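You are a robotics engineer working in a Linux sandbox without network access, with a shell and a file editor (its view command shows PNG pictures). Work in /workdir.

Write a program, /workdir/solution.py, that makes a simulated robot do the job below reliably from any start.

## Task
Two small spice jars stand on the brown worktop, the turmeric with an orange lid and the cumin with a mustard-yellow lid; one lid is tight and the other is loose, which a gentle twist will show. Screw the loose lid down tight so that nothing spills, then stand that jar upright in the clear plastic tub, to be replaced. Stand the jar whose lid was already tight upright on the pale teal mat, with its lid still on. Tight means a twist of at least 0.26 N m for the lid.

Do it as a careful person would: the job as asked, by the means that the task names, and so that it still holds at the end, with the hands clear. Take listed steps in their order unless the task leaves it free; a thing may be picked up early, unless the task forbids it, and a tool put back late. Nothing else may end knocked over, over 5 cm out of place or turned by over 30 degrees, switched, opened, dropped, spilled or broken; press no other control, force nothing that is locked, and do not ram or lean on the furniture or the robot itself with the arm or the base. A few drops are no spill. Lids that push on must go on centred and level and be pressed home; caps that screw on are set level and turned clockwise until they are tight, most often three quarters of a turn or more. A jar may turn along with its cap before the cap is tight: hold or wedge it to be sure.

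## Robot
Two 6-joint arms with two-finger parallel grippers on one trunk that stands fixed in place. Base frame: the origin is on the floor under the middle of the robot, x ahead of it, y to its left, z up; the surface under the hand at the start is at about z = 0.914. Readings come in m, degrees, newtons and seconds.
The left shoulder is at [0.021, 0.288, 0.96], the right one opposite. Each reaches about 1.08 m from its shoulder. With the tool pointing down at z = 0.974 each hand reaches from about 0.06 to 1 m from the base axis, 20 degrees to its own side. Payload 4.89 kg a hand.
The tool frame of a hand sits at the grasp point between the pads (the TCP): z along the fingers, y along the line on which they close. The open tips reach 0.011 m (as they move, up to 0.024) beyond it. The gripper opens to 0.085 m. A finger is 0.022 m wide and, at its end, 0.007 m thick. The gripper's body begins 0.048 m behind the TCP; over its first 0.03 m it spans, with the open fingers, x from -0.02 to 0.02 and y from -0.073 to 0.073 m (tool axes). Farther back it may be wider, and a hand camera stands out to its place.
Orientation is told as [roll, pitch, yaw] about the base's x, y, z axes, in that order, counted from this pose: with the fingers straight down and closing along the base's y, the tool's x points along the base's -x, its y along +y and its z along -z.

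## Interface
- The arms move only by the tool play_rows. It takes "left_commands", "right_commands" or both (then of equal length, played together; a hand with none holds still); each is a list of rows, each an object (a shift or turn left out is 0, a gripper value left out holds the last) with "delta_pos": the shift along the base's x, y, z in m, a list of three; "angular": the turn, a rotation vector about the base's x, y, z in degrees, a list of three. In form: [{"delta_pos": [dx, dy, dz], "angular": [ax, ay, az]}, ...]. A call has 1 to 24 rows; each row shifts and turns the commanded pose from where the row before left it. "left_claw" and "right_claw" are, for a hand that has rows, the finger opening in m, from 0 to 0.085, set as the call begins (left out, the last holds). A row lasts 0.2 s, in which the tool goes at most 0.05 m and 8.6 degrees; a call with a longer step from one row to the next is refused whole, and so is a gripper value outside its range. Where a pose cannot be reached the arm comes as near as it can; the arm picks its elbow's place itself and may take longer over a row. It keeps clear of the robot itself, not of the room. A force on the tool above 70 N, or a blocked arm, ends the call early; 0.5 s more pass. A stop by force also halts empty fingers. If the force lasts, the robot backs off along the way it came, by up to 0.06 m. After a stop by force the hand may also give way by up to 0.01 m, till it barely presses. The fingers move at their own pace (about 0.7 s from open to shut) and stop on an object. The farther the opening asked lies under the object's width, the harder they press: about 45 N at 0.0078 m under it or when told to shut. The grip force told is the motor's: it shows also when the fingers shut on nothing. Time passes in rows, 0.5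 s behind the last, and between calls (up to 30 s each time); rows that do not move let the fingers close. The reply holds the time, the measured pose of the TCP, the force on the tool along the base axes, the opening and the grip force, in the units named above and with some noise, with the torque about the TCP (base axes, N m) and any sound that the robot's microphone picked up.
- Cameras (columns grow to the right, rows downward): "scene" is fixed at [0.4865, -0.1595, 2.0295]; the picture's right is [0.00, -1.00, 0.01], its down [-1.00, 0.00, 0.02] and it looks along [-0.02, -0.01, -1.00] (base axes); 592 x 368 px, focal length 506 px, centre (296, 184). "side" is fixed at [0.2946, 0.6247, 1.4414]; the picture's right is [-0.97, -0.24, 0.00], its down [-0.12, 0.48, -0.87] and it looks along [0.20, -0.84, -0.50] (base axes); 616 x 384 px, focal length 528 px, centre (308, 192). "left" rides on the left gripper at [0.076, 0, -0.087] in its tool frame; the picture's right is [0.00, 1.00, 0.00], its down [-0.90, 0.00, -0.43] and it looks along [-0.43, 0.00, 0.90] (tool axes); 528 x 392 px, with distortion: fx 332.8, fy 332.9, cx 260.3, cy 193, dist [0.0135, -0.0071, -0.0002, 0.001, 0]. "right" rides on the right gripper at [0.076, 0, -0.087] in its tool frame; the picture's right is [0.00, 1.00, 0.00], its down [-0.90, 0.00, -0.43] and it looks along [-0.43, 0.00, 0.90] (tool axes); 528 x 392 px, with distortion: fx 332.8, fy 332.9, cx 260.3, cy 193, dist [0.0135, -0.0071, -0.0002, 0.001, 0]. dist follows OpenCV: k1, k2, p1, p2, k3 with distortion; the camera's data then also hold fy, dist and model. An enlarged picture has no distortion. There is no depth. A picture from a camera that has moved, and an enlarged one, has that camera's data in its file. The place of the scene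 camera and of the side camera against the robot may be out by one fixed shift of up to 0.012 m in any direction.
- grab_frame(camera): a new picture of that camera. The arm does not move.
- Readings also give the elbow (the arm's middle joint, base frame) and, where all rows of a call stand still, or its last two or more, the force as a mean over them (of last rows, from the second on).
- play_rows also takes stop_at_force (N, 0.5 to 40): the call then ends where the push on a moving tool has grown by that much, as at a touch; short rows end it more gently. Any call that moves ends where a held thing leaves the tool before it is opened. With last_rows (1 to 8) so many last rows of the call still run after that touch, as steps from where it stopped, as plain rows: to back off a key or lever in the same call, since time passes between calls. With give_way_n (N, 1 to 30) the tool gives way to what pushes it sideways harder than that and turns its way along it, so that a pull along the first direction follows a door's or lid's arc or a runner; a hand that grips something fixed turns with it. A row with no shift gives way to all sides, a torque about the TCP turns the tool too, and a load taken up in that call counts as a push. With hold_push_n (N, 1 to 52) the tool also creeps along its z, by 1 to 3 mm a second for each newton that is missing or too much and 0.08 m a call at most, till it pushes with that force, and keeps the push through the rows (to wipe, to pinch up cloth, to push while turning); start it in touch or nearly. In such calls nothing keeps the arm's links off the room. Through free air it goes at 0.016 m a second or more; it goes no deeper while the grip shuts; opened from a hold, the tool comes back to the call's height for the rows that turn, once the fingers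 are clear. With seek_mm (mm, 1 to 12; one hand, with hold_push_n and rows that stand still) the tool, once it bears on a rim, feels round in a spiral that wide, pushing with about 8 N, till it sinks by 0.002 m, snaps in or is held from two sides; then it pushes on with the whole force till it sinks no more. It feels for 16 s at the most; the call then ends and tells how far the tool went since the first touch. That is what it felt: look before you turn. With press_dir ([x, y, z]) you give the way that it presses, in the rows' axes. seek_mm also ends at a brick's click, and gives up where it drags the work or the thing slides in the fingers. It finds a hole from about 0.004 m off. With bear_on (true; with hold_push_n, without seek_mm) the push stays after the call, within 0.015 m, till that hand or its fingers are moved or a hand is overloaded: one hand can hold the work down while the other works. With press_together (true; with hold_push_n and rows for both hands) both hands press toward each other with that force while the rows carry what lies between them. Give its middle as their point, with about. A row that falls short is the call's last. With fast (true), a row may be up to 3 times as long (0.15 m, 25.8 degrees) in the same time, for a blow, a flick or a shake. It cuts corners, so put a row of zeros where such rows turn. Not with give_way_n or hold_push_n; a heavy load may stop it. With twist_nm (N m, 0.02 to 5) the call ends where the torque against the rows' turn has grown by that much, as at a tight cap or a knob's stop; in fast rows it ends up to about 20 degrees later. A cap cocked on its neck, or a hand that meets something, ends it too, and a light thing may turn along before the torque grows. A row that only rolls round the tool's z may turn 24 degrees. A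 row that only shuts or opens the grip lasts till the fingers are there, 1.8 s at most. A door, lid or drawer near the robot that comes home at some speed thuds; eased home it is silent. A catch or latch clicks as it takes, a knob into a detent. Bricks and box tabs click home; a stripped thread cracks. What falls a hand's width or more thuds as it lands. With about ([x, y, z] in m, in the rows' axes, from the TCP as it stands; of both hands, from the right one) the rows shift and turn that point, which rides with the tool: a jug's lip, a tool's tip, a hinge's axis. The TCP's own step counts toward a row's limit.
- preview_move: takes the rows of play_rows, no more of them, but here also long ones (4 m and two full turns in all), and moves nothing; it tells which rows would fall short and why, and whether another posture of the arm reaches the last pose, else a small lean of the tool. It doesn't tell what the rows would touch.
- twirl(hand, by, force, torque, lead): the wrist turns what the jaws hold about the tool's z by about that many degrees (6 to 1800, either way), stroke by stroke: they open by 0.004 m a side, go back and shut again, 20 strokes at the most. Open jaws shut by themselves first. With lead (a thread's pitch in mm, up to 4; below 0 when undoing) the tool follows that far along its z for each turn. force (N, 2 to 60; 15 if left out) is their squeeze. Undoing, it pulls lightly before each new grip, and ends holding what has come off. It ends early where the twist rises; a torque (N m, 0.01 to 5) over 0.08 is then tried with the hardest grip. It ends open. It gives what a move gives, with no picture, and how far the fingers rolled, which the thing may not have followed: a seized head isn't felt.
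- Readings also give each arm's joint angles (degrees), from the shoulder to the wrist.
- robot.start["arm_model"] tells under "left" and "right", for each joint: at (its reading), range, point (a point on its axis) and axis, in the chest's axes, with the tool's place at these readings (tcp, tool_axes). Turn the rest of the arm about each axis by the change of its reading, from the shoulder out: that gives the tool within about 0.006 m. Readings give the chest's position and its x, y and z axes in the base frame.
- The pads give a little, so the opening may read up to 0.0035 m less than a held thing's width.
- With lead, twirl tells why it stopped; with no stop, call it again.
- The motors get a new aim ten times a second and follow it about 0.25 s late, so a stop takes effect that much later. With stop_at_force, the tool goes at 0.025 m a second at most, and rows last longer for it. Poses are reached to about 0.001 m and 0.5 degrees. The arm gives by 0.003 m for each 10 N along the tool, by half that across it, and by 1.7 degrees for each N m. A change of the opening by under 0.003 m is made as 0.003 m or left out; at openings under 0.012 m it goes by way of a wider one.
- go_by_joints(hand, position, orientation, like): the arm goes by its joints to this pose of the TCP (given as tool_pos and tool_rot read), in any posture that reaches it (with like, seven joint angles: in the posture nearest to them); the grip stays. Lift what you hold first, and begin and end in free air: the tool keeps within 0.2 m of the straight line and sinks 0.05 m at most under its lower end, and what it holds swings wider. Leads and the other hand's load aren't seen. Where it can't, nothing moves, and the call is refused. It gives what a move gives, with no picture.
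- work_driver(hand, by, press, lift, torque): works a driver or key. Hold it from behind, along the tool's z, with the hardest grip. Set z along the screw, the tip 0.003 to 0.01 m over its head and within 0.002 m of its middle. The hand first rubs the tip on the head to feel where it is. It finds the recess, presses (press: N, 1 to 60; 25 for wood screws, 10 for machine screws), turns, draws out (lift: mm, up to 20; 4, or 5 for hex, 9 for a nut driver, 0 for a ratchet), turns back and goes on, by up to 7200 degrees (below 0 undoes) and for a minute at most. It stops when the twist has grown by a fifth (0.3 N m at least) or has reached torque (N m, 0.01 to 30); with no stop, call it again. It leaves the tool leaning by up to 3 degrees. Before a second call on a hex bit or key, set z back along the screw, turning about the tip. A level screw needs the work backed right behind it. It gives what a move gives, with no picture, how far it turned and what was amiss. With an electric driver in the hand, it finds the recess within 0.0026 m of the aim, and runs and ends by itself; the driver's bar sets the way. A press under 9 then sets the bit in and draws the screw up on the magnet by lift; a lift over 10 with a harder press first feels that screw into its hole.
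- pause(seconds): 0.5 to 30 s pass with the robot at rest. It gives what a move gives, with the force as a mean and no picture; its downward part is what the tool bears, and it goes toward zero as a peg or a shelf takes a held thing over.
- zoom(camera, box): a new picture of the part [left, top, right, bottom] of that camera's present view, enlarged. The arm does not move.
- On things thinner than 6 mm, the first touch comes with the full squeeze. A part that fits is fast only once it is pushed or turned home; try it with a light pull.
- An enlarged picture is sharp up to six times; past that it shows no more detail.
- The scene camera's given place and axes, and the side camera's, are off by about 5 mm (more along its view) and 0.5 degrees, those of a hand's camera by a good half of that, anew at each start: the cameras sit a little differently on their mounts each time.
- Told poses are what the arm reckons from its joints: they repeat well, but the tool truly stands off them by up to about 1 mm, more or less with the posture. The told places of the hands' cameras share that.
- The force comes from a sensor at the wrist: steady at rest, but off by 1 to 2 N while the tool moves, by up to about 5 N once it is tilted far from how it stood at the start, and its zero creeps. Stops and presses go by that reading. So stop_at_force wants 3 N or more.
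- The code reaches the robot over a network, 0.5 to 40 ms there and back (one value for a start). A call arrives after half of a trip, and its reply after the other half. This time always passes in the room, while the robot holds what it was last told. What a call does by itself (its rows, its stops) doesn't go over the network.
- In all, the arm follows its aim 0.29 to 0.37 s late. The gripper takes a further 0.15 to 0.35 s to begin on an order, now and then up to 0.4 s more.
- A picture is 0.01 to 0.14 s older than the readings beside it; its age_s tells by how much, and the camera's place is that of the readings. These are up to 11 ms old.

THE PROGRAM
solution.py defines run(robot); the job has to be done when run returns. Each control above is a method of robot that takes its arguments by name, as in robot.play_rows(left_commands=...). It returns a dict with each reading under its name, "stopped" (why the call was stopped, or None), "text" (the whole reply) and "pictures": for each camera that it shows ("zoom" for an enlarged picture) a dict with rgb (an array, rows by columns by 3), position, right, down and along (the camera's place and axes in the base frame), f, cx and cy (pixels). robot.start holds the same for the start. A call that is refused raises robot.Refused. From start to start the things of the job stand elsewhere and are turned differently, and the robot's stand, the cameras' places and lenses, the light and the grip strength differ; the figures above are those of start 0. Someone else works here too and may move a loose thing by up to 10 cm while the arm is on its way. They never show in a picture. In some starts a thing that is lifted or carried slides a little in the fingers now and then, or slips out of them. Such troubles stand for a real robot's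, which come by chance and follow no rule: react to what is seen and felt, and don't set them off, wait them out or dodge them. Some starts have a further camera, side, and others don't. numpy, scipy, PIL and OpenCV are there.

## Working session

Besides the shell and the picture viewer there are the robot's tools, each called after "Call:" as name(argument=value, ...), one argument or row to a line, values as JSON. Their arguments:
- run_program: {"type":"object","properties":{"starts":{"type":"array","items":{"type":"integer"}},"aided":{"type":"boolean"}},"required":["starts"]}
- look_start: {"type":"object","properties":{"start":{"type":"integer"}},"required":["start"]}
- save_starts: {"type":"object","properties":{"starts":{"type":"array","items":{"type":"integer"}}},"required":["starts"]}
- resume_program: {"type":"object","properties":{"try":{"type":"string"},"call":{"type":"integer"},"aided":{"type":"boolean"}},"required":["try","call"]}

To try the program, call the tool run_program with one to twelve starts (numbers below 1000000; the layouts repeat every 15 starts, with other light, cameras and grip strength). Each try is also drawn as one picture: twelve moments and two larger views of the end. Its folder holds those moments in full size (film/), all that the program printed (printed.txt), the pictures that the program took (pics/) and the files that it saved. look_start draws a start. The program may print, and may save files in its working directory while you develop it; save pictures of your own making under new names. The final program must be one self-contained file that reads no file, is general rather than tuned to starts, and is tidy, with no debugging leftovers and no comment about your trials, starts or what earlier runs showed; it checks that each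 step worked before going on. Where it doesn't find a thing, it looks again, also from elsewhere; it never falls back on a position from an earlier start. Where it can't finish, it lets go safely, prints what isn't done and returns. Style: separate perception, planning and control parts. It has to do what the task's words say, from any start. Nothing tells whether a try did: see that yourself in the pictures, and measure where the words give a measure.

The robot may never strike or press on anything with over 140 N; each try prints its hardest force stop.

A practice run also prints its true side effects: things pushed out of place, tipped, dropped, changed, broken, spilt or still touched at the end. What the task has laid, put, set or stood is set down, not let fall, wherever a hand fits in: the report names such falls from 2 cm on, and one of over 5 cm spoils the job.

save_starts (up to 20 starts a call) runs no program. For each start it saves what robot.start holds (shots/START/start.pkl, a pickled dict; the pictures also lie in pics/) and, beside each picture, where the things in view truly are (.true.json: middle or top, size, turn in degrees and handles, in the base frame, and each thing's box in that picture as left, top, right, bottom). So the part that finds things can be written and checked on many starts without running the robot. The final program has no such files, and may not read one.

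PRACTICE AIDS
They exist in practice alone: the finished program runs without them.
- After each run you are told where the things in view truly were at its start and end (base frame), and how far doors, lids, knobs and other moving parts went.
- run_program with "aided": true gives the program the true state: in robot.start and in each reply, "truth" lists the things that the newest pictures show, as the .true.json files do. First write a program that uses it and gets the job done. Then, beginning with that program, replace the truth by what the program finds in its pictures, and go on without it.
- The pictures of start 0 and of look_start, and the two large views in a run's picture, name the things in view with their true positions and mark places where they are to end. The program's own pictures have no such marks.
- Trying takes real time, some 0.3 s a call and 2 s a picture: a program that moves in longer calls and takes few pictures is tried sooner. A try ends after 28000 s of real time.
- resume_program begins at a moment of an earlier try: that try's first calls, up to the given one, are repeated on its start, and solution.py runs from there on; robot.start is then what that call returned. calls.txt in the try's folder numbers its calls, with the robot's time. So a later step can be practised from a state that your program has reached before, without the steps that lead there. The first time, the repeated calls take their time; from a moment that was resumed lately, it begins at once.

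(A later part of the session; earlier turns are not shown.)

Call:
run_program(
  starts=[1,2,3,4,5,6],
  aided=true,
)

```text
start 1: the program ran to its end; ended at 123 s after 103 calls; force stops 0; side effects: none; picture: runs/005_start1/film.png
truly, at the start (base frame, m): spice jar middle [0.58, 0.05, 0.964], turned 15.0 degrees; notions tub top [0.54, -0.25, 0.918], turned -94.0 degrees; spice jar middle [0.512, 0.063, 0.964], turned -64.0 degrees; drying mat middle [0.73, -0.455, 0.917], turned -90.0 degrees; lid middle [0.512, 0.063, 1.008], turned -64.0 degrees; pitcher lid middle [0.771, -0.247, 1.171], turned -62.0 degrees; lid middle [0.58, 0.05, 1.011], turned 15.0 degrees; glass jar middle [0.7, -0.412, 1.012], turned -90.0 degrees; notions tub middle [0.54, -0.25, 0.939], turned -90.0 degrees; water pitcher middle [0.762, -0.231, 1.039], turned -62.0 degrees; mixing bowl middle [0.855, -0.472, 1.074], turned -90.0 degrees
truly, at the end (base frame, m): spice jar middle [0.535, -0.245, 0.968], turned -22.0 degrees; spice jar middle [0.568, -0.39, 0.97], turned -64.0 degrees; drying mat middle [0.73, -0.455, 0.917], turned -90.0 degrees; lid middle [0.568, -0.39, 1.014], turned -64.0 degrees; lid middle [0.535, -0.245, 1.013], turned 78.0 degrees; glass jar middle [0.7, -0.412, 1.012], turned -90.0 degrees; pitcher lid middle [0.771, -0.247, 1.171], turned -62.0 degrees; notions tub middle [0.54, -0.25, 0.939], turned -90.0 degrees; water pitcher middle [0.762, -0.231, 1.039], turned -62.0 degrees; mixing bowl middle [0.855, -0.472, 1.074], turned -90.0 degrees; cooking pot middle [0.855, -0.472, 0.99], turned -90.0 degrees; tea towel middle [0.379, 0.363, 0.726], its own corners [[0.366, 0.467, 0.6], [0.371, 0.27, 0.592], [0.396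, 0.264, 0.635], [0.395, 0.459, 0.631]], 9% lying open; coffee machine switch middle [0.815, -0.158, 0.932], turned to -7.0 degrees (shut -7.0, open 7.0); corner cupboard drawer middle [0.671, -0.403, 0.766], slid to 0.0 (shut 0.0, open 0.38); coffee jug middle [0.871, -0.1, 1.02], turned 180.0 degrees
truly, parts that move: coffee machine switch turns from -7 (shut) to 7 (open) degrees: -7 at the start, -7 to -7 on the way, -7 at the end; pan cupboard drawer slides from 0 (shut) to 380 (open) mm: 0 at the start, 0 to 0 on the way, 0 at the end; coffee machine lid turns from 0 (shut) to 100 (open) degrees: -0 at the start, -0 to -0 on the way, -0 at the end; front right burner knob turns from 0 (shut) to -180 (open) degrees: 0 at the start, 0 to 0 on the way, 0 at the end; corner cupboard drawer slides from 0 (shut) to 380 (open) mm: 0 at the start, 0 to 0 on the way, 0 at the end
 [('spi', [0.535, -0.245, 0.968], -22.0, 0), ('spi', [0.552, -0.13, 0.979], -64.0, 1)]  []
raise 110.5 [0.5526, -0.1298, 1.1151] F [-0.4, -0.1, -1.5] w 0.0429 43.8 [('spi', [0.535, -0.245, 0.968], -22.0, 0), ('spi', [0.553, -0.13, 1.095], -64.0, 1)]  []
look matraised right 110.5 [0.5526, -0.1298, 1.1151] F [-0.4, -0.1, -1.5] w 0.0429 43.8 [('spi', [0.535, -0.245, 0.968], -22.0, 0), ('spi', [0.553, -0.13, 1.095], -64.0, 1)]  []
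over 114.0 [0.5667, -0.3906, 1.1158] F [0.1, 0.0, -0.9] w 0.0429 43.3 [('spi', [0.535, -0.245, 0.968], -22.0, 0), ('spi', [0.567, -0.391, 1.095], -64.0, 1)]  []
look matover right 114.0 [0.5667, -0.3906, 1.1158] F [0.1, 0.0, -0.9] w 0.0429 43.3 [('spi', [0.535, -0.245, 0.968], -22.0, 0), ('spi', [0.567, -0.391, 1.095], -64.0, 1)]  []
low 115.8 [0.567, -0.3894, 1.0198] F [-0.3, 0.1, -0.7] w 0.0429 43.3 [('spi', [0.535, -0.245, 0.968], -22.0, 0), ('spi', [0.568, -0.389, 0.999], -64.0, 1)]  []
look Gabove right 115.8 [0.567, -0.3894, 1.0198] F [-0.3, 0.1, -0.7] w 0.0429 43.3 [('spi', [0.535, -0.245, 0.968], -22.0, 0), ('spi', [0.568, -0.389, 0.999], -64.0, 1)]  []
look Gabove left 115.8 [0.567, -0.3894, 1.0198] F [-0.3, 0.1, -0.7] w 0.0429 43.3 [('spi', [0.535, -0.245, 0.968], -22.0, 0), ('spi', [0.568, -0.389, 0.999], -64.0, 1)]  []
lower 118.1 [0.5673, -0.3896, 0.9904] F [0.5, 0.1, 1.3] w 0.0429 43.4 [('spi', [0.535, -0.245, 0.968], -22.0, 0), ('spi', [0.568, -0.39, 0.97], -64.0, 1)] stopped in row 9 (right hand): the force on the tool changed by as much as was asked; the  []
open 120.0 [0.5673, -0.3896, 0.9904] F [-0.2, 0.0, 0.1] w 0.0699 0.1 [('spi', [0.535, -0.245, 0.968], -22.0, 0), ('spi', [0.568, -0.39, 0.97], -64.0, 0)]  []
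up 121.3 [0.567, -0.3895, 1.0601] F [-0.8, 0.1, 0.8] w 0.0699 0.1 [('spi', [0.535, -0.245, 0.968], -22.0, 0), ('spi', [0.568, -0.39, 0.97], -64.0, 0)]  []
look Gup right 121.3 [0.567, -0.3895, 1.0601] F [-0.8, 0.1, 0.8] w 0.0699 0.1 [('spi', [0.535, -0.245, 0.968], -22.0, 0), ('spi', [0.568, -0.39, 0.97], -64.0, 0)]  []
up 122.8 [0.5462, -0.349, 1.1695] F [-0.3, -0.2, 0.4] w 0.0699 0.1 [('spi', [0.535, -0.245, 0.968], -22.0, 0), ('spi', [0.568, -0.39, 0.97], -64.0, 0)]  []
look Gdone right 122.8 [0.5462, -0.349, 1.1695] F [-0.3, -0.2, 0.4] w 0.0699 0.1 [('spi', [0.535, -0.245, 0.968], -22.0, 0), ('spi', [0.568, -0.39, 0.97], -64.0, 0)]  []
look Gdone scene 122.8 [0.5462, -0.349, 1.1695] F [-0.3, -0.2, 0.4] w 0.0699 0.1 [('spi', [0.535, -0.245, 0.968], -22.0, 0), ('spi', [0.568, -0.39, 0.97], -64.0, 0)]  []

start 2: the program ran to its end; ended at 118 s after 103 calls; force stops 0; side effects: none; picture: runs/005_start2/film.png
truly, at the start (base frame, m): spice jar middle [0.716, 0.055, 0.964], turned 124.0 degrees; notions tub top [0.54, -0.25, 0.918], turned -94.0 degrees; spice jar middle [0.497, -0.038, 0.964], turned 145.0 degrees; drying mat middle [0.73, -0.455, 0.917], turned -90.0 degrees; lid middle [0.497, -0.038, 1.008], turned 145.0 degrees; pitcher lid middle [0.771, -0.247, 1.171], turned -62.0 degrees; notions tub middle [0.54, -0.25, 0.939], turned -90.0 degrees; glass jar middle [0.7, -0.412, 1.012], turned -90.0 degrees; water pitcher middle [0.762, -0.231, 1.039], turned -62.0 degrees; microwave start button middle [0.672, 0.19, 1.444], slid to -0.0 (shut 0.0, open 0.002); lid middle [0.716, 0.055, 1.011], turned 124.0 degrees; microwave stop button middle [0.672, 0.234, 1.444], slid to -0.0 (shut 0.0, open 0.002)
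truly, at the end (base frame, m): spice jar middle [0.54, -0.25, 0.968], turned 105.0 degrees; spice jar middle [0.566, -0.39, 0.97], turned 94.0 degrees; drying mat middle [0.73, -0.455, 0.917], turned -90.0 degrees; lid middle [0.566, -0.39, 1.014], turned 94.0 degrees; lid middle [0.54, -0.25, 1.013], turned -156.0 degrees; glass jar middle [0.7, -0.412, 1.012], turned -90.0 degrees; pitcher lid middle [0.771, -0.247, 1.171], turned -62.0 degrees; notions tub middle [0.54, -0.25, 0.939], turned -90.0 degrees; water pitcher middle [0.762, -0.231, 1.039], turned -62.0 degrees; mixing bowl middle [0.855, -0.472, 1.074], turned -90.0 degrees; cooking pot middle [0.855, -0.472, 0.99], turned -90.0 degrees; tea towel middle [0.379, 0.363, 0.726], its own corners [[0.366, 0.467, 0.6], [0.371, 0.27, 0.592], [0.396, 0.264, 0.635], [0.395, 0.459, 0.631]], 9% lying open; coffee machine switch middle [0.815, -0.158, 0.932], turned to -7.0 degrees (shut -7.0, open 7.0); corner cupboard drawer middle [0.671, -0.403, 0.766], slid to 0.0 (shut 0.0, open 0.38); coffee jug middle [0.871, -0.1, 1.02], turned 180.0 degrees
truly, parts that move: microwave start button slides from 0 (shut) to 2 (open) mm: -0 at the start, -0 to -0 on the way, -0 at the end; microwave stop button slides from 0 (shut) to 2 (open) mm: -0 at the start, -0 to -0 on the way, -0 at the end; coffee machine switch turns from -7 (shut) to 7 (open) degrees: -7 at the start, -7 to -7 on the way, -7 at the end; pan cupboard drawer slides from 0 (shut) to 380 (open) mm: 0 at the start, 0 to 0 on the way, 0 at the end; front right burner knob turns from 0 (shut) to -180 (open) degrees: 0 at the start, 0 to 0 on the way, 0 at the end; coffee machine lid turns from 0 (shut) to 100 (open) degrees: -0 at the start, -0 to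 -0 on the way, -0 at the end; rear right burner knob turns from 0 (shut) to -180 (open) degrees: 0 at the start, 0 to 0 on the way, 0 at the end; corner cupboard drawer slides from 0 (shut) to 380 (open) mm: 0 at the start, 0 to 0 on the way, 0 at the end
 105.2 [0.552, -0.1304, 0.9998] F [0.4, 0.6, -1.7] w 0.0427 40.4 [('spi', [0.54, -0.25, 0.968], 105.0, 0), ('spi', [0.551, -0.13, 0.979], 94.0, 0)]  []
raise 107.0 [0.5522, -0.1292, 1.1154] F [0.5, 0.5, -2.1] w 0.0427 40.0 [('spi', [0.54, -0.25, 0.968], 105.0, 0), ('spi', [0.551, -0.129, 1.094], 94.0, 0)]  []
look matraised right 107.0 [0.5522, -0.1292, 1.1154] F [0.5, 0.5, -2.1] w 0.0427 40.0 [('spi', [0.54, -0.25, 0.968], 105.0, 0), ('spi', [0.551, -0.129, 1.094], 94.0, 0)]  []
over 110.5 [0.5679, -0.3895, 1.1152] F [0.5, 0.3, -1.4] w 0.0427 39.8 [('spi', [0.54, -0.25, 0.968], 105.0, 0), ('spi', [0.567, -0.39, 1.094], 94.0, 0)]  []
look matover right 110.5 [0.5679, -0.3895, 1.1152] F [0.5, 0.3, -1.4] w 0.0427 39.8 [('spi', [0.54, -0.25, 0.968], 105.0, 0), ('spi', [0.567, -0.39, 1.094], 94.0, 0)]  []
low 112.1 [0.5667, -0.3896, 1.0207] F [0.7, 0.3, -1.7] w 0.0427 39.3 [('spi', [0.54, -0.25, 0.968], 105.0, 0), ('spi', [0.566, -0.39, 0.999], 94.0, 0)]  []
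look Gabove right 112.1 [0.5667, -0.3896, 1.0207] F [0.7, 0.3, -1.7] w 0.0427 39.3 [('spi', [0.54, -0.25, 0.968], 105.0, 0), ('spi', [0.566, -0.39, 0.999], 94.0, 0)]  []
look Gabove left 112.1 [0.5667, -0.3896, 1.0207] F [0.7, 0.3, -1.7] w 0.0427 39.3 [('spi', [0.54, -0.25, 0.968], 105.0, 0), ('spi', [0.566, -0.39, 0.999], 94.0, 0)]  []
lower 114.4 [0.5669, -0.3897, 0.9914] F [0.1, 0.2, 0.8] w 0.0427 39.2 [('spi', [0.54, -0.25, 0.968], 105.0, 0), ('spi', [0.566, -0.39, 0.97], 94.0, 0)] stopped in row 9 (right hand): the force on the tool changed by as much as was asked; the  []
open 115.8 [0.5669, -0.3897, 0.9914] F [-0.1, 0.7, 0.1] w 0.07 0.1 [('spi', [0.54, -0.25, 0.968], 105.0, 0), ('spi', [0.566, -0.39, 0.97], 94.0, 0)]  []
up 117.0 [0.5667, -0.389, 1.0603] F [0.3, 0.4, -0.6] w 0.07 0.1 [('spi', [0.54, -0.25, 0.968], 105.0, 0), ('spi', [0.566, -0.39, 0.97], 94.0, 0)]  []
look Gup right 117.0 [0.5667, -0.389, 1.0603] F [0.3, 0.4, -0.6] w 0.07 0.1 [('spi', [0.54, -0.25, 0.968], 105.0, 0), ('spi', [0.566, -0.39, 0.97], 94.0, 0)]  []
up 118.5 [0.5466, -0.3495, 1.1696] F [0.3, 0.4, -0.3] w 0.07 0.0 [('spi', [0.54, -0.25, 0.968], 105.0, 0), ('spi', [0.566, -0.39, 0.97], 94.0, 0)]  []
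look Gdone right 118.5 [0.5466, -0.3495, 1.1696] F [0.3, 0.4, -0.3] w 0.07 0.0 [('spi', [0.54, -0.25, 0.968], 105.0, 0), ('spi', [0.566, -0.39, 0.97], 94.0, 0)]  []
look Gdone scene 118.5 [0.5466, -0.3495, 1.1696] F [0.3, 0.4, -0.3] w 0.07 0.0 [('spi', [0.54, -0.25, 0.968], 105.0, 0), ('spi', [0.566, -0.39, 0.97], 94.0, 0)]  []

start 3: the program ran to its end; ended at 120 s after 103 calls; force stops 0; side effects: none; picture: runs/005_start3/film.png
truly, at the start (base frame, m): spice jar middle [0.455, -0.013, 0.964], turned -176.0 degrees; notions tub top [0.49, -0.25, 0.918], turned -94.0 degrees; spice jar middle [0.473, 0.112, 0.964], turned -166.0 degrees; drying mat middle [0.68, -0.455, 0.917], turned -90.0 degrees; lid middle [0.473, 0.112, 1.008], turned -166.0 degrees; lid middle [0.455, -0.013, 1.011], turned -176.0 degrees; pitcher lid middle [0.721, -0.247, 1.171], turned -62.0 degrees; notions tub middle [0.49, -0.25, 0.939], turned -90.0 degrees; glass jar middle [0.65, -0.412, 1.012], turned -90.0 degrees; water pitcher middle [0.712, -0.231, 1.039], turned -62.0 degrees; mixing bowl middle [0.805, -0.472, 1.074], turned -90.0 degrees; coffee machine switch middle [0.765, -0.158, 0.932], turned to -7.0 degrees (shut -7.0, open 7.0); cooking pot middle [0.805, -0.472, 0.99], turned -90.0 degrees
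truly, at the end (base frame, m): spice jar middle [0.491, -0.249, 0.968], turned 165.0 degrees; notions tub top [0.49, -0.25, 0.918], turned -94.0 degrees; spice jar middle [0.518, -0.389, 0.97], turned -165.0 degrees; drying mat middle [0.68, -0.455, 0.917], turned -90.0 degrees; lid middle [0.518, -0.389, 1.014], turned -165.0 degrees; lid middle [0.491, -0.249, 1.013], turned -97.0 degrees; glass jar middle [0.65, -0.412, 1.012], turned -90.0 degrees; pitcher lid middle [0.721, -0.247, 1.171], turned -62.0 degrees; notions tub middle [0.49, -0.25, 0.939], turned -90.0 degrees; water pitcher middle [0.712, -0.231, 1.039], turned -62.0 degrees; mixing bowl middle [0.805, -0.472, 1.074], turned -90.0 degrees; cooking pot middle [0.805, -0.472, 0.99], turned -90.0 degrees; coffee machine switch middle [0.765, -0.158, 0.932], turned to -7.0 degrees (shut -7.0, open 7.0); corner cupboard drawer middle [0.621, -0.403, 0.766], slid to 0.0 (shut 0.0, open 0.38); coffee jug middle [0.821, -0.1, 1.02], turned 180.0 degrees
truly, parts that move: coffee machine switch turns from -7 (shut) to 7 (open) degrees: -7 at the start, -7 to -7 on the way, -7 at the end; coffee machine lid turns from 0 (shut) to 100 (open) degrees: -0 at the start, -0 to -0 on the way, -0 at the end; pan cupboard drawer slides from 0 (shut) to 380 (open) mm: 0 at the start, 0 to 0 on the way, 0 at the end; corner cupboard drawer slides from 0 (shut) to 380 (open) mm: 0 at the start, 0 to 0 on the way, 0 at the end; front right burner knob turns from 0 (shut) to -180 (open) degrees: 0 at the start, 0 to 0 on the way, 0 at the end; rear right burner knob turns from 0 (shut) to -180 (open) degrees: 0 at the start, 0 to 0 on the way, 0 at the end
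49, 0.968], 165.0, 0), ('spi', [0.502, -0.131, 0.98], -165.0, 0)]  []
raise 109.0 [0.5018, -0.1301, 1.1145] F [0.1, -0.3, -1.9] w 0.0416 36.3 [('spi', [0.491, -0.249, 0.968], 165.0, 0), ('spi', [0.502, -0.13, 1.094], -165.0, 0)]  []
look matraised right 109.0 [0.5018, -0.1301, 1.1145] F [0.1, -0.3, -1.9] w 0.0416 36.3 [('spi', [0.491, -0.249, 0.968], 165.0, 0), ('spi', [0.502, -0.13, 1.094], -165.0, 0)]  []
over 112.3 [0.5176, -0.3899, 1.1151] F [-0.2, 0.2, -1.6] w 0.0416 36.9 [('spi', [0.491, -0.249, 0.968], 165.0, 0), ('spi', [0.518, -0.39, 1.094], -165.0, 0)]  []
look matover right 112.3 [0.5176, -0.3899, 1.1151] F [-0.2, 0.2, -1.6] w 0.0416 36.9 [('spi', [0.491, -0.249, 0.968], 165.0, 0), ('spi', [0.518, -0.39, 1.094], -165.0, 0)]  []
low 114.0 [0.5168, -0.3892, 1.0192] F [0.2, -0.4, -1.0] w 0.0416 37.2 [('spi', [0.491, -0.249, 0.968], 165.0, 0), ('spi', [0.517, -0.389, 0.999], -165.0, 0)]  []
look Gabove right 114.0 [0.5168, -0.3892, 1.0192] F [0.2, -0.4, -1.0] w 0.0416 37.2 [('spi', [0.491, -0.249, 0.968], 165.0, 0), ('spi', [0.517, -0.389, 0.999], -165.0, 0)]  []
look Gabove left 114.0 [0.5168, -0.3892, 1.0192] F [0.2, -0.4, -1.0] w 0.0416 37.2 [('spi', [0.491, -0.249, 0.968], 165.0, 0), ('spi', [0.517, -0.389, 0.998], -165.0, 0)]  []
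lower 116.2 [0.5176, -0.3895, 0.9908] F [0.4, 0.2, 1.2] w 0.0416 36.5 [('spi', [0.491, -0.249, 0.968], 165.0, 0), ('spi', [0.518, -0.389, 0.97], -165.0, 0)] stopped in row 9 (right hand): the force on the tool changed by as much as was asked; the  []
open 117.5 [0.5176, -0.3895, 0.9909] F [0.3, 0.1, 0.2] w 0.0701 0.1 [('spi', [0.491, -0.249, 0.968], 165.0, 0), ('spi', [0.518, -0.389, 0.97], -165.0, 0)]  []
up 118.7 [0.5165, -0.3892, 1.0596] F [-0.4, -0.1, -0.3] w 0.0701 0.1 [('spi', [0.491, -0.249, 0.968], 165.0, 0), ('spi', [0.518, -0.389, 0.97], -165.0, 0)]  []
look Gup right 118.7 [0.5165, -0.3892, 1.0596] F [-0.4, -0.1, -0.3] w 0.0701 0.1 [('spi', [0.491, -0.249, 0.968], 165.0, 0), ('spi', [0.518, -0.389, 0.97], -165.0, 0)]  []
up 120.1 [0.4966, -0.3492, 1.17] F [0.4, -0.4, 0.0] w 0.0701 0.0 [('spi', [0.491, -0.249, 0.968], 165.0, 0), ('spi', [0.518, -0.389, 0.97], -165.0, 0)]  []
look Gdone right 120.1 [0.4966, -0.3492, 1.17] F [0.4, -0.4, 0.0] w 0.0701 0.0 [('spi', [0.491, -0.249, 0.968], 165.0, 0), ('spi', [0.518, -0.389, 0.97], -165.0, 0)]  []
look Gdone scene 120.1 [0.4966, -0.3492, 1.17] F [0.4, -0.4, 0.0] w 0.0701 0.0 [('spi', [0.491, -0.249, 0.968], 165.0, 0), ('spi', [0.518, -0.389, 0.97], -165.0, 0)]  []

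start 4: the program ran to its end; ended at 116 s after 103 calls; force stops 0; side effects: none; picture: runs/005_start4/film.png
truly, at the start (base frame, m): spice jar middle [0.626, -0.02, 0.964], turned 165.0 degrees; notions tub top [0.59, -0.25, 0.918], turned -94.0 degrees; spice jar middle [0.709, -0.03, 0.964], turned 115.0 degrees; drying mat middle [0.78, -0.455, 0.917], turned -90.0 degrees; lid middle [0.626, -0.02, 1.011], turned 165.0 degrees; lid middle [0.709, -0.03, 1.008], turned 115.0 degrees; notions tub middle [0.59, -0.25, 0.939], turned -90.0 degrees; glass jar middle [0.75, -0.412, 1.012], turned -90.0 degrees; pitcher lid middle [0.821, -0.247, 1.171], turned -62.0 degrees; water pitcher middle [0.812, -0.231, 1.039], turned -62.0 degrees; microwave start button middle [0.722, 0.19, 1.444], slid to -0.0 (shut 0.0, open 0.002); microwave stop button middle [0.722, 0.234, 1.444], slid to -0.0 (shut 0.0, open 0.002)
truly, at the end (base frame, m): spice jar middle [0.59, -0.249, 0.968], turned 140.0 degrees; notions tub top [0.59, -0.25, 0.918], turned -94.0 degrees; spice jar middle [0.618, -0.389, 0.97], turned 111.0 degrees; drying mat middle [0.78, -0.455, 0.917], turned -90.0 degrees; lid middle [0.618, -0.389, 1.014], turned 111.0 degrees; lid middle [0.59, -0.249, 1.013], turned -136.0 degrees; glass jar middle [0.75, -0.412, 1.012], turned -90.0 degrees; pitcher lid middle [0.821, -0.247, 1.171], turned -62.0 degrees; notions tub middle [0.59, -0.25, 0.939], turned -90.0 degrees; water pitcher middle [0.812, -0.231, 1.039], turned -62.0 degrees; mixing bowl middle [0.905, -0.472, 1.074], turned -90.0 degrees; cooking pot middle [0.905, -0.472, 0.99], turned -90.0 degrees; coffee machine switch middle [0.865, -0.158, 0.932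], turned to -7.0 degrees (shut -7.0, open 7.0); tea towel middle [0.429, 0.363, 0.726], its own corners [[0.416, 0.467, 0.6], [0.421, 0.27, 0.592], [0.446, 0.264, 0.635], [0.445, 0.459, 0.631]], 9% lying open; corner cupboard drawer middle [0.721, -0.403, 0.766], slid to 0.0 (shut 0.0, open 0.38); coffee jug middle [0.921, -0.1, 1.02], turned 180.0 degrees
truly, parts that move: microwave start button slides from 0 (shut) to 2 (open) mm: -0 at the start, -0 to -0 on the way, -0 at the end; microwave stop button slides from 0 (shut) to 2 (open) mm: -0 at the start, -0 to -0 on the way, -0 at the end; pan cupboard drawer slides from 0 (shut) to 380 (open) mm: 0 at the start, 0 to 0 on the way, 0 at the end; coffee machine lid turns from 0 (shut) to 100 (open) degrees: -0 at the start, -0 to -0 on the way, -0 at the end; coffee machine switch turns from -7 (shut) to 7 (open) degrees: -7 at the start, -7 to -7 on the way, -7 at the end; corner cupboard drawer slides from 0 (shut) to 380 (open) mm: 0 at the start, 0 to 0 on the way, 0 at the end
.1 [('spi', [0.59, -0.249, 0.968], 140.0, 0), ('spi', [0.602, -0.129, 0.964], 111.0, 0)]  []
raise 106.0 [0.603, -0.1319, 1.1124] F [0.0, 0.0, -1.7] w 0.0423 39.6 [('spi', [0.59, -0.249, 0.968], 140.0, 0), ('spi', [0.604, -0.132, 1.075], 111.0, 0)]  []
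look matraised right 106.0 [0.603, -0.1319, 1.1124] F [0.0, 0.0, -1.7] w 0.0423 39.6 [('spi', [0.59, -0.249, 0.968], 140.0, 0), ('spi', [0.603, -0.132, 1.075], 111.0, 0)]  []
over 109.2 [0.6177, -0.3891, 1.1147] F [0.1, 0.4, -1.8] w 0.0423 39.9 [('spi', [0.59, -0.249, 0.968], 140.0, 0), ('spi', [0.618, -0.389, 1.078], 111.0, 0)]  []
look matover right 109.2 [0.6177, -0.3891, 1.1147] F [0.1, 0.4, -1.8] w 0.0423 39.9 [('spi', [0.59, -0.249, 0.968], 140.0, 0), ('spi', [0.618, -0.389, 1.078], 111.0, 0)]  []
low 110.9 [0.6172, -0.3892, 1.0204] F [0.0, -0.3, -1.1] w 0.0423 39.9 [('spi', [0.59, -0.249, 0.968], 140.0, 0), ('spi', [0.618, -0.389, 0.983], 111.0, 0)]  []
look Gabove right 110.9 [0.6172, -0.3892, 1.0204] F [0.0, -0.3, -1.1] w 0.0423 39.9 [('spi', [0.59, -0.249, 0.968], 140.0, 0), ('spi', [0.618, -0.389, 0.983], 111.0, 0)]  []
look Gabove left 110.9 [0.6172, -0.3892, 1.0204] F [0.0, -0.3, -1.1] w 0.0423 39.9 [('spi', [0.59, -0.249, 0.968], 140.0, 0), ('spi', [0.618, -0.389, 0.983], 111.0, 0)]  []
lower 112.5 [0.6174, -0.3894, 1.0071] F [0.1, 0.0, 1.7] w 0.0423 40.0 [('spi', [0.59, -0.249, 0.968], 140.0, 0), ('spi', [0.618, -0.389, 0.97], 111.0, 0)] stopped in row 5 (right hand): the force on the tool changed by as much as was asked; the  []
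open 114.0 [0.6174, -0.3894, 1.0071] F [0.3, -0.1, 0.5] w 0.0707 0.1 [('spi', [0.59, -0.249, 0.968], 140.0, 0), ('spi', [0.618, -0.389, 0.97], 111.0, 0)]  []
up 115.0 [0.6161, -0.3897, 1.0601] F [-0.1, -0.1, -0.2] w 0.0707 0.0 [('spi', [0.59, -0.249, 0.968], 140.0, 0), ('spi', [0.618, -0.389, 0.97], 111.0, 0)]  []
look Gup right 115.0 [0.6161, -0.3897, 1.0601] F [-0.1, -0.1, -0.2] w 0.0707 0.0 [('spi', [0.59, -0.249, 0.968], 140.0, 0), ('spi', [0.618, -0.389, 0.97], 111.0, 0)]  []
up 116.5 [0.5969, -0.3494, 1.1693] F [0.1, 0.0, -0.3] w 0.0707 0.2 [('spi', [0.59, -0.249, 0.968], 140.0, 0), ('spi', [0.618, -0.389, 0.97], 111.0, 0)]  []
look Gdone right 116.5 [0.5969, -0.3494, 1.1693] F [0.1, 0.0, -0.3] w 0.0707 0.2 [('spi', [0.59, -0.249, 0.968], 140.0, 0), ('spi', [0.618, -0.389, 0.97], 111.0, 0)]  []
look Gdone scene 116.5 [0.5969, -0.3494, 1.1693] F [0.1, 0.0, -0.3] w 0.0707 0.2 [('spi', [0.59, -0.249, 0.968], 140.0, 0), ('spi', [0.618, -0.389, 0.97], 111.0, 0)]  []

start 5: the program ran to its end; ended at 125 s after 103 calls; force stops 0; side effects: none; picture: runs/005_start5/film.png
truly, at the start (base frame, m): spice jar middle [0.682, 0.029, 0.964], turned 56.0 degrees; notions tub top [0.59, -0.25, 0.918], turned -94.0 degrees; spice jar middle [0.596, 0.053, 0.964], turned -144.0 degrees; drying mat middle [0.78, -0.455, 0.917], turned -90.0 degrees; lid middle [0.596, 0.053, 1.008], turned -144.0 degrees; lid middle [0.682, 0.029, 1.011], turned 56.0 degrees; notions tub middle [0.59, -0.25, 0.939], turned -90.0 degrees; pitcher lid middle [0.821, -0.247, 1.171], turned -62.0 degrees; glass jar middle [0.75, -0.412, 1.012], turned -90.0 degrees; water pitcher middle [0.812, -0.231, 1.039], turned -62.0 degrees
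truly, at the end (base frame, m): spice jar middle [0.591, -0.25, 0.968], turned 36.0 degrees; spice jar middle [0.617, -0.39, 0.97], turned -144.0 degrees; drying mat middle [0.78, -0.455, 0.917], turned -90.0 degrees; lid middle [0.617, -0.39, 1.014], turned -144.0 degrees; lid middle [0.591, -0.25, 1.013], turned 135.0 degrees; glass jar middle [0.75, -0.412, 1.012], turned -90.0 degrees; pitcher lid middle [0.821, -0.247, 1.171], turned -62.0 degrees; notions tub middle [0.59, -0.25, 0.939], turned -90.0 degrees; water pitcher middle [0.812, -0.231, 1.039], turned -62.0 degrees; mixing bowl middle [0.905, -0.472, 1.074], turned -90.0 degrees; cooking pot middle [0.905, -0.472, 0.99], turned -90.0 degrees; coffee machine switch middle [0.865, -0.158, 0.932], turned to -7.0 degrees (shut -7.0, open 7.0); tea towel middle [0.429, 0.363, 0.726], its own corners [[0.416, 0.467, 0.6], [0.421, 0.27, 0.592], [0.446, 0.264, 0.635], [0.445, 0.459, 0.631]], 9% lying open; corner cupboard drawer middle [0.721, -0.403, 0.766], slid to 0.0 (shut 0.0, open 0.38); coffee jug middle [0.921, -0.1, 1.02], turned 180.0 degrees
truly, parts that move: coffee machine switch turns from -7 (shut) to 7 (open) degrees: -7 at the start, -7 to -7 on the way, -7 at the end; pan cupboard drawer slides from 0 (shut) to 380 (open) mm: 0 at the start, 0 to 0 on the way, 0 at the end; front right burner knob turns from 0 (shut) to -180 (open) degrees: 0 at the start, 0 to 0 on the way, 0 at the end; corner cupboard drawer slides from 0 (shut) to 380 (open) mm: 0 at the start, 0 to 0 on the way, 0 at the end; coffee machine lid turns from 0 (shut) to 100 (open) degrees: -0 at the start, -0 to -0 on the way, -0 at the end
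0.6, 0.5, -1.0] w 0.0428 36.9 [('spi', [0.591, -0.25, 0.968], 36.0, 0), ('spi', [0.602, -0.13, 0.98], -144.0, 0)]  []
raise 113.4 [0.6019, -0.1302, 1.115] F [0.7, -0.1, -1.7] w 0.0428 37.3 [('spi', [0.591, -0.25, 0.968], 36.0, 0), ('spi', [0.602, -0.13, 1.095], -144.0, 0)]  []
look matraised right 113.4 [0.6019, -0.1302, 1.115] F [0.7, -0.1, -1.7] w 0.0428 37.3 [('spi', [0.591, -0.25, 0.968], 36.0, 0), ('spi', [0.602, -0.13, 1.095], -144.0, 0)]  []
over 116.8 [0.6171, -0.3888, 1.1154] F [0.3, 0.7, -1.2] w 0.0428 37.0 [('spi', [0.591, -0.25, 0.968], 36.0, 0), ('spi', [0.617, -0.389, 1.095], -144.0, 0)]  []
look matover right 116.8 [0.6171, -0.3888, 1.1154] F [0.3, 0.7, -1.2] w 0.0428 37.0 [('spi', [0.591, -0.25, 0.968], 36.0, 0), ('spi', [0.617, -0.389, 1.095], -144.0, 0)]  []
low 118.6 [0.6175, -0.3898, 1.019] F [-0.2, -0.1, -0.9] w 0.0428 36.7 [('spi', [0.591, -0.25, 0.968], 36.0, 0), ('spi', [0.618, -0.39, 0.999], -144.0, 0)]  []
look Gabove right 118.6 [0.6175, -0.3898, 1.019] F [-0.2, -0.1, -0.9] w 0.0428 36.7 [('spi', [0.591, -0.25, 0.968], 36.0, 0), ('spi', [0.618, -0.39, 0.999], -144.0, 0)]  []
look Gabove left 118.6 [0.6175, -0.3898, 1.019] F [-0.2, -0.1, -0.9] w 0.0428 36.7 [('spi', [0.591, -0.25, 0.968], 36.0, 0), ('spi', [0.618, -0.39, 0.999], -144.0, 0)]  []
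lower 121.0 [0.6167, -0.3896, 0.9901] F [0.2, -0.2, 1.2] w 0.0428 37.1 [('spi', [0.591, -0.25, 0.968], 36.0, 0), ('spi', [0.617, -0.39, 0.97], -144.0, 0)] stopped in row 9 (right hand): the force on the tool changed by as much as was asked; the  []
open 122.5 [0.6167, -0.3896, 0.9901] F [0.5, 0.2, 0.1] w 0.0699 0.0 [('spi', [0.591, -0.25, 0.968], 36.0, 0), ('spi', [0.617, -0.39, 0.97], -144.0, 0)]  []
up 123.8 [0.617, -0.3894, 1.0598] F [-0.3, 0.0, 0.2] w 0.0699 0.1 [('spi', [0.591, -0.25, 0.968], 36.0, 0), ('spi', [0.617, -0.39, 0.97], -144.0, 0)]  []
look Gup right 123.8 [0.617, -0.3894, 1.0598] F [-0.3, 0.0, 0.2] w 0.0699 0.1 [('spi', [0.591, -0.25, 0.968], 36.0, 0), ('spi', [0.617, -0.39, 0.97], -144.0, 0)]  []
up 125.4 [0.5972, -0.3492, 1.17] F [0.1, 0.0, 0.7] w 0.0699 0.1 [('spi', [0.591, -0.25, 0.968], 36.0, 0), ('spi', [0.617, -0.39, 0.97], -144.0, 0)]  []
look Gdone right 125.4 [0.5972, -0.3492, 1.17] F [0.1, 0.0, 0.7] w 0.0699 0.1 [('spi', [0.591, -0.25, 0.968], 36.0, 0), ('spi', [0.617, -0.39, 0.97], -144.0, 0)]  []
look Gdone scene 125.4 [0.5972, -0.3492, 1.17] F [0.1, 0.0, 0.7] w 0.0699 0.1 [('spi', [0.591, -0.25, 0.968], 36.0, 0), ('spi', [0.617, -0.39, 0.97], -144.0, 0)]  []

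start 6: the program ran to its end; ended at 122 s after 103 calls; force stops 0; side effects: none; picture: runs/005_start6/film.png
truly, at the start (base frame, m): spice jar middle [0.51, -0.036, 0.964], turned 5.0 degrees; notions tub top [0.54, -0.3, 0.918], turned -94.0 degrees; spice jar middle [0.621, -0.046, 0.964], turned 10.0 degrees; drying mat middle [0.73, -0.505, 0.917], turned -90.0 degrees; lid middle [0.51, -0.036, 1.011], turned 5.0 degrees; lid middle [0.621, -0.046, 1.008], turned 10.0 degrees; notions tub middle [0.54, -0.3, 0.939], turned -90.0 degrees; glass jar middle [0.7, -0.462, 1.012], turned -90.0 degrees; microwave start button middle [0.672, 0.14, 1.444], slid to -0.0 (shut 0.0, open 0.002); pitcher lid middle [0.771, -0.297, 1.171], turned -62.0 degrees; microwave stop button middle [0.672, 0.184, 1.444], slid to -0.0 (shut 0.0, open 0.002); water pitcher middle [0.762, -0.281, 1.039], turned -62.0 degrees
truly, at the end (base frame, m): spice jar middle [0.541, -0.3, 0.968], turned -15.0 degrees; notions tub top [0.54, -0.3, 0.918], turned -94.0 degrees; spice jar middle [0.568, -0.439, 0.97], turned 13.0 degrees; drying mat middle [0.73, -0.505, 0.917], turned -90.0 degrees; lid middle [0.568, -0.439, 1.014], turned 13.0 degrees; lid middle [0.541, -0.3, 1.013], turned 84.0 degrees; glass jar middle [0.7, -0.462, 1.012], turned -90.0 degrees; pitcher lid middle [0.771, -0.297, 1.171], turned -62.0 degrees; notions tub middle [0.54, -0.3, 0.939], turned -90.0 degrees; water pitcher middle [0.762, -0.281, 1.039], turned -62.0 degrees; mixing bowl middle [0.855, -0.522, 1.074], turned -90.0 degrees; tea towel middle [0.379, 0.313, 0.726], its own corners [[0.366, 0.417, 0.6], [0.371, 0.22, 0.592], [0.396, 0.214, 0.635], [0.395,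 0.409, 0.631]], 9% lying open; cooking pot middle [0.855, -0.522, 0.99], turned -90.0 degrees; coffee machine switch middle [0.815, -0.208, 0.932], turned to -7.0 degrees (shut -7.0, open 7.0); corner cupboard drawer middle [0.671, -0.453, 0.766], slid to 0.0 (shut 0.0, open 0.38); coffee jug middle [0.871, -0.15, 1.02], turned 180.0 degrees
truly, parts that move: microwave start button slides from 0 (shut) to 2 (open) mm: -0 at the start, -0 to -0 on the way, -0 at the end; microwave stop button slides from 0 (shut) to 2 (open) mm: -0 at the start, -0 to -0 on the way, -0 at the end; coffee machine switch turns from -7 (shut) to 7 (open) degrees: -7 at the start, -7 to -7 on the way, -7 at the end; pan cupboard drawer slides from 0 (shut) to 380 (open) mm: 0 at the start, 0 to 0 on the way, 0 at the end; coffee machine lid turns from 0 (shut) to 100 (open) degrees: -0 at the start, -0 to -0 on the way, -0 at the end; corner cupboard drawer slides from 0 (shut) to 380 (open) mm: 0 at the start, 0 to 0 on the way, 0 at the end; front right burner knob turns from 0 (shut) to -180 (open) degrees: 0 at the start, 0 to 0 on the way, 0 at the end
 0.9997] F [-0.2, 0.7, -1.3] w 0.0422 33.0 [('spi', [0.541, -0.3, 0.968], -15.0, 0), ('spi', [0.552, -0.18, 0.979], 10.0, 0)]  []
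raise 109.9 [0.5521, -0.1798, 1.1157] F [-0.2, 0.4, -1.9] w 0.0422 32.8 [('spi', [0.541, -0.3, 0.968], -15.0, 0), ('spi', [0.552, -0.18, 1.095], 10.0, 0)]  []
look matraised right 109.9 [0.5521, -0.1798, 1.1157] F [-0.2, 0.4, -1.9] w 0.0422 32.8 [('spi', [0.541, -0.3, 0.968], -15.0, 0), ('spi', [0.552, -0.18, 1.095], 10.0, 0)]  []
over 113.5 [0.5677, -0.4408, 1.1152] F [-0.1, 0.7, -1.3] w 0.0416 32.8 [('spi', [0.541, -0.3, 0.968], -15.0, 0), ('spi', [0.568, -0.441, 1.094], 13.0, 0)]  []
look matover right 113.5 [0.5677, -0.4408, 1.1152] F [-0.1, 0.7, -1.3] w 0.0416 32.8 [('spi', [0.541, -0.3, 0.968], -15.0, 0), ('spi', [0.568, -0.441, 1.094], 13.0, 0)]  []
low 115.2 [0.5673, -0.4389, 1.0202] F [0.1, -0.2, -0.9] w 0.0416 32.9 [('spi', [0.541, -0.3, 0.968], -15.0, 0), ('spi', [0.567, -0.439, 0.999], 13.0, 0)]  []
look Gabove right 115.2 [0.5673, -0.4389, 1.0202] F [0.1, -0.2, -0.9] w 0.0416 32.9 [('spi', [0.541, -0.3, 0.968], -15.0, 0), ('spi', [0.567, -0.439, 0.999], 13.0, 0)]  []
look Gabove left 115.2 [0.5673, -0.4389, 1.0202] F [0.1, -0.2, -0.9] w 0.0416 32.9 [('spi', [0.541, -0.3, 0.968], -15.0, 0), ('spi', [0.567, -0.439, 0.999], 13.0, 0)]  []
lower 117.6 [0.5678, -0.4392, 0.9911] F [-0.3, 0.6, 1.2] w 0.0416 32.9 [('spi', [0.541, -0.3, 0.968], -15.0, 0), ('spi', [0.568, -0.439, 0.97], 13.0, 0)] stopped in row 9 (right hand): the force on the tool changed by as much as was asked; the  []
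open 118.8 [0.5678, -0.4392, 0.9911] F [-0.2, 0.3, 0.4] w 0.0701 0.1 [('spi', [0.541, -0.3, 0.968], -15.0, 0), ('spi', [0.568, -0.439, 0.97], 13.0, 0)]  []
up 120.1 [0.566, -0.4395, 1.06] F [-0.1, 0.0, -0.4] w 0.0701 0.0 [('spi', [0.541, -0.3, 0.968], -15.0, 0), ('spi', [0.568, -0.439, 0.97], 13.0, 0)]  []
look Gup right 120.1 [0.566, -0.4395, 1.06] F [-0.1, 0.0, -0.4] w 0.0701 0.0 [('spi', [0.541, -0.3, 0.968], -15.0, 0), ('spi', [0.568, -0.439, 0.97], 13.0, 0)]  []
up 121.6 [0.547, -0.3997, 1.17] F [0.6, -0.3, -0.7] w 0.0701 0.0 [('spi', [0.541, -0.3, 0.968], -15.0, 0), ('spi', [0.568, -0.439, 0.97], 13.0, 0)]  []
look Gdone right 121.6 [0.547, -0.3997, 1.17] F [0.6, -0.3, -0.7] w 0.0701 0.0 [('spi', [0.541, -0.3, 0.968], -15.0, 0), ('spi', [0.568, -0.439, 0.97], 13.0, 0)]  []
look Gdone scene 121.6 [0.547, -0.3997, 1.17] F [0.6, -0.3, -0.7] w 0.0701 0.0 [('spi', [0.541, -0.3, 0.968], -15.0, 0), ('spi', [0.568, -0.439, 0.97], 13.0, 0)]  []
```

```bash
cd /workdir; cat > dev/ev.py <<'E'
import sys,re,ast
for d in sys.argv[1:]:
    print('==',d); prev=None
    for l in open(d+'/printed.txt'):
        m=re.match(r"(.*?) ([\d.]+) (\[.*?\]) F (\[.*?\]) w ([\d.]+) ([\d.]+) (\[\(.*\)\]|\[\]) (.*)",l)
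        if not m:
            if 'MOVED' in l or '|' in l: print(l.strip()[:230])
            continue
        tag,t,p,F,w,g,j,rest=m.groups(); p=eval(p); j=eval(j); w=float(w)
        if .04<w<.046 and j:
            k=min(j,key=lambda x:abs(x[1][0]-p[0])+abs(x[1][1]-p[1])); rel=[round(a-b,3) for a,b in zip(k[1],p)]
            if prev is None or max(abs(a-b) for a,b in zip(rel,prev))>.0021 or k[3]>1: print(tag,t,p,'rel',rel,'tilt',k[3],'w',w,g,F,rest[:70]); prev=rel
        else:
            prev=None
        if not rest.strip().endswith('[]') or (len(rest)>6 and 'lower' not in tag and 'twist' not in tag): print('   !',tag,t,rest)
E
python3 dev/ev.py runs/005_start{1,2,3,4,5,6}; grep -h -E "^(hover|look .hover|look .pre)" runs/005_start*/printed.txt | cut -c1-170 | head -0
```

```text
== runs/005_start1
grip 17.5 [0.5798, 0.0499, 0.9847] rel [0.0, 0.0, -0.021] tilt 0 w 0.042 43.7 [-0.2, -0.5, 0.8]  []
lift 18.6 [0.5798, 0.0497, 0.9988] rel [0.0, 0.0, -0.035] tilt 0 w 0.0417 44.0 [-0.5, -0.1, -0.9]  []
grip 80.7 [0.5066, -0.1098, 0.9858] rel [0.0, -0.0, -0.022] tilt 0 w 0.0429 43.8 [-0.3, -1.5, 1.0]  []
beside 83.1 [0.5392, -0.1405, 1.0013] rel [-0.004, 0.002, -0.036] tilt 4 w 0.0429 43.2 [-0.2, 0.7, 1.0]  []
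look tubbeside right 83.1 [0.5392, -0.1405, 1.0013] rel [-0.004, 0.002, -0.036] tilt 4 w 0.0429 43.2 [-0.2, 0.7, 1.0]  []
raise 84.4 [0.5401, -0.1397, 1.0539] rel [-0.004, 0.001, -0.036] tilt 4 w 0.0429 43.7 [0.1, 0.1, -1.4]  []
look tubraised right 84.4 [0.5401, -0.1397, 1.0539] rel [-0.004, 0.001, -0.036] tilt 4 w 0.0429 43.7 [0.1, 0.1, -1.4]  []
over 86.3 [0.5401, -0.2502, 1.0551] rel [-0.004, 0.001, -0.036] tilt 4 w 0.0429 43.8 [-0.2, 0.1, -1.5]  []
look tubover right 86.3 [0.5401, -0.2502, 1.0551] rel [-0.004, 0.001, -0.036] tilt 4 w 0.0429 43.8 [-0.2, 0.1, -1.5]  []
look Tabove right 86.3 [0.5401, -0.2502, 1.0551] rel [-0.004, 0.001, -0.036] tilt 4 w 0.0429 43.8 [-0.2, 0.1, -1.5]  []
look Tabove left 86.3 [0.5401, -0.2502, 1.0551] rel [-0.004, 0.001, -0.036] tilt 4 w 0.0429 43.8 [-0.2, 0.1, -1.5]  []
lower 89.4 [0.5411, -0.2499, 1.0053] rel [-0.005, 0.001, -0.036] tilt 4 w 0.0429 43.6 [-0.6, 0.0, 2.0] stopped in row 13 (right hand): the force on the tool changed by as mu
grip 103.5 [0.5118, 0.0631, 0.9844] rel [0.0, -0.0, -0.02] tilt 0 w 0.0429 43.6 [-0.5, -0.9, 0.7]  []
== runs/005_start2
grip 17.9 [0.7158, 0.0557, 0.9853] rel [0.0, 0.0, -0.021] tilt 0 w 0.0427 39.5 [0.4, -0.4, 0.6]  []
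grip 77.3 [0.5073, 0.08, 0.9852] rel [-0.001, 0.0, -0.021] tilt 0 w 0.0416 39.4 [0.2, -0.2, 0.3]  []
grip 101.3 [0.4857, -0.0665, 0.9854] rel [-0.001, 0.001, -0.021] tilt 0 w 0.0427 39.6 [0.1, 0.2, 0.4]  []
== runs/005_start3
grip 18.5 [0.4544, -0.0125, 0.9851] rel [0.001, 0.001, -0.021] tilt 0 w 0.0429 36.8 [0.2, -0.1, 0.5]  []
grip 77.8 [0.457, -0.0196, 0.9851] rel [0.0, -0.0, -0.021] tilt 0 w 0.0416 37.1 [0.1, 0.0, 0.4]  []
grip 101.8 [0.4733, 0.112, 0.9847] rel [-0.0, 0.0, -0.021] tilt 0 w 0.0416 36.7 [0.1, -0.4, 0.4]  []
== runs/005_start4
grip 17.0 [0.6259, -0.0201, 0.9845] rel [0.0, 0.0, -0.021] tilt 0 w 0.0423 39.5 [0.1, -0.2, 0.7]  []
grip 75.4 [0.5571, -0.02, 0.9855] rel [-0.001, 0.001, -0.022] tilt 0 w 0.0428 39.9 [0.6, 0.1, 0.5]  []
grip 99.6 [0.7084, -0.0299, 0.9841] rel [0.001, 0.001, -0.02] tilt 0 w 0.0428 39.8 [0.2, 0.2, 0.2]  []
lift 100.6 [0.7097, -0.0296, 1.001] rel [0.0, 0.001, -0.037] tilt 0 w 0.0423 10.3 [0.1, 0.1, -0.3]  []
== runs/005_start5
grip 18.0 [0.6823, 0.0291, 0.9852] rel [-0.0, -0.0, -0.021] tilt 0 w 0.0428 36.6 [0.3, 0.0, 1.0]  []
grip 82.4 [0.557, -0.1099, 0.9849] rel [0.0, -0.0, -0.021] tilt 0 w 0.0428 37.1 [0.1, 0.2, 1.1]  []
grip 106.7 [0.5959, 0.0528, 0.9841] rel [0.0, 0.0, -0.02] tilt 0 w 0.0428 36.7 [0.4, 0.3, 1.4]  []
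== runs/005_start6
grip 17.3 [0.5097, -0.0363, 0.985] rel [0.0, -0.001, -0.021] tilt 0 w 0.0432 32.9 [-0.3, 0.3, 0.6]  []
grip 77.7 [0.5068, 0.0201, 0.9845] rel [0.0, -0.0, -0.021] tilt 0 w 0.0416 32.5 [0.2, 0.2, 0.2]  []
beside 81.7 [0.5411, -0.1902, 0.9991] rel [-0.0, -0.001, -0.026] tilt 0 w 0.0416 32.7 [0.1, 0.3, -1.6]  []
grip 103.3 [0.621, -0.0458, 0.985] rel [0.0, -0.0, -0.021] tilt 0 w 0.0422 32.9 [0.3, 0.4, 0.2]  []
```

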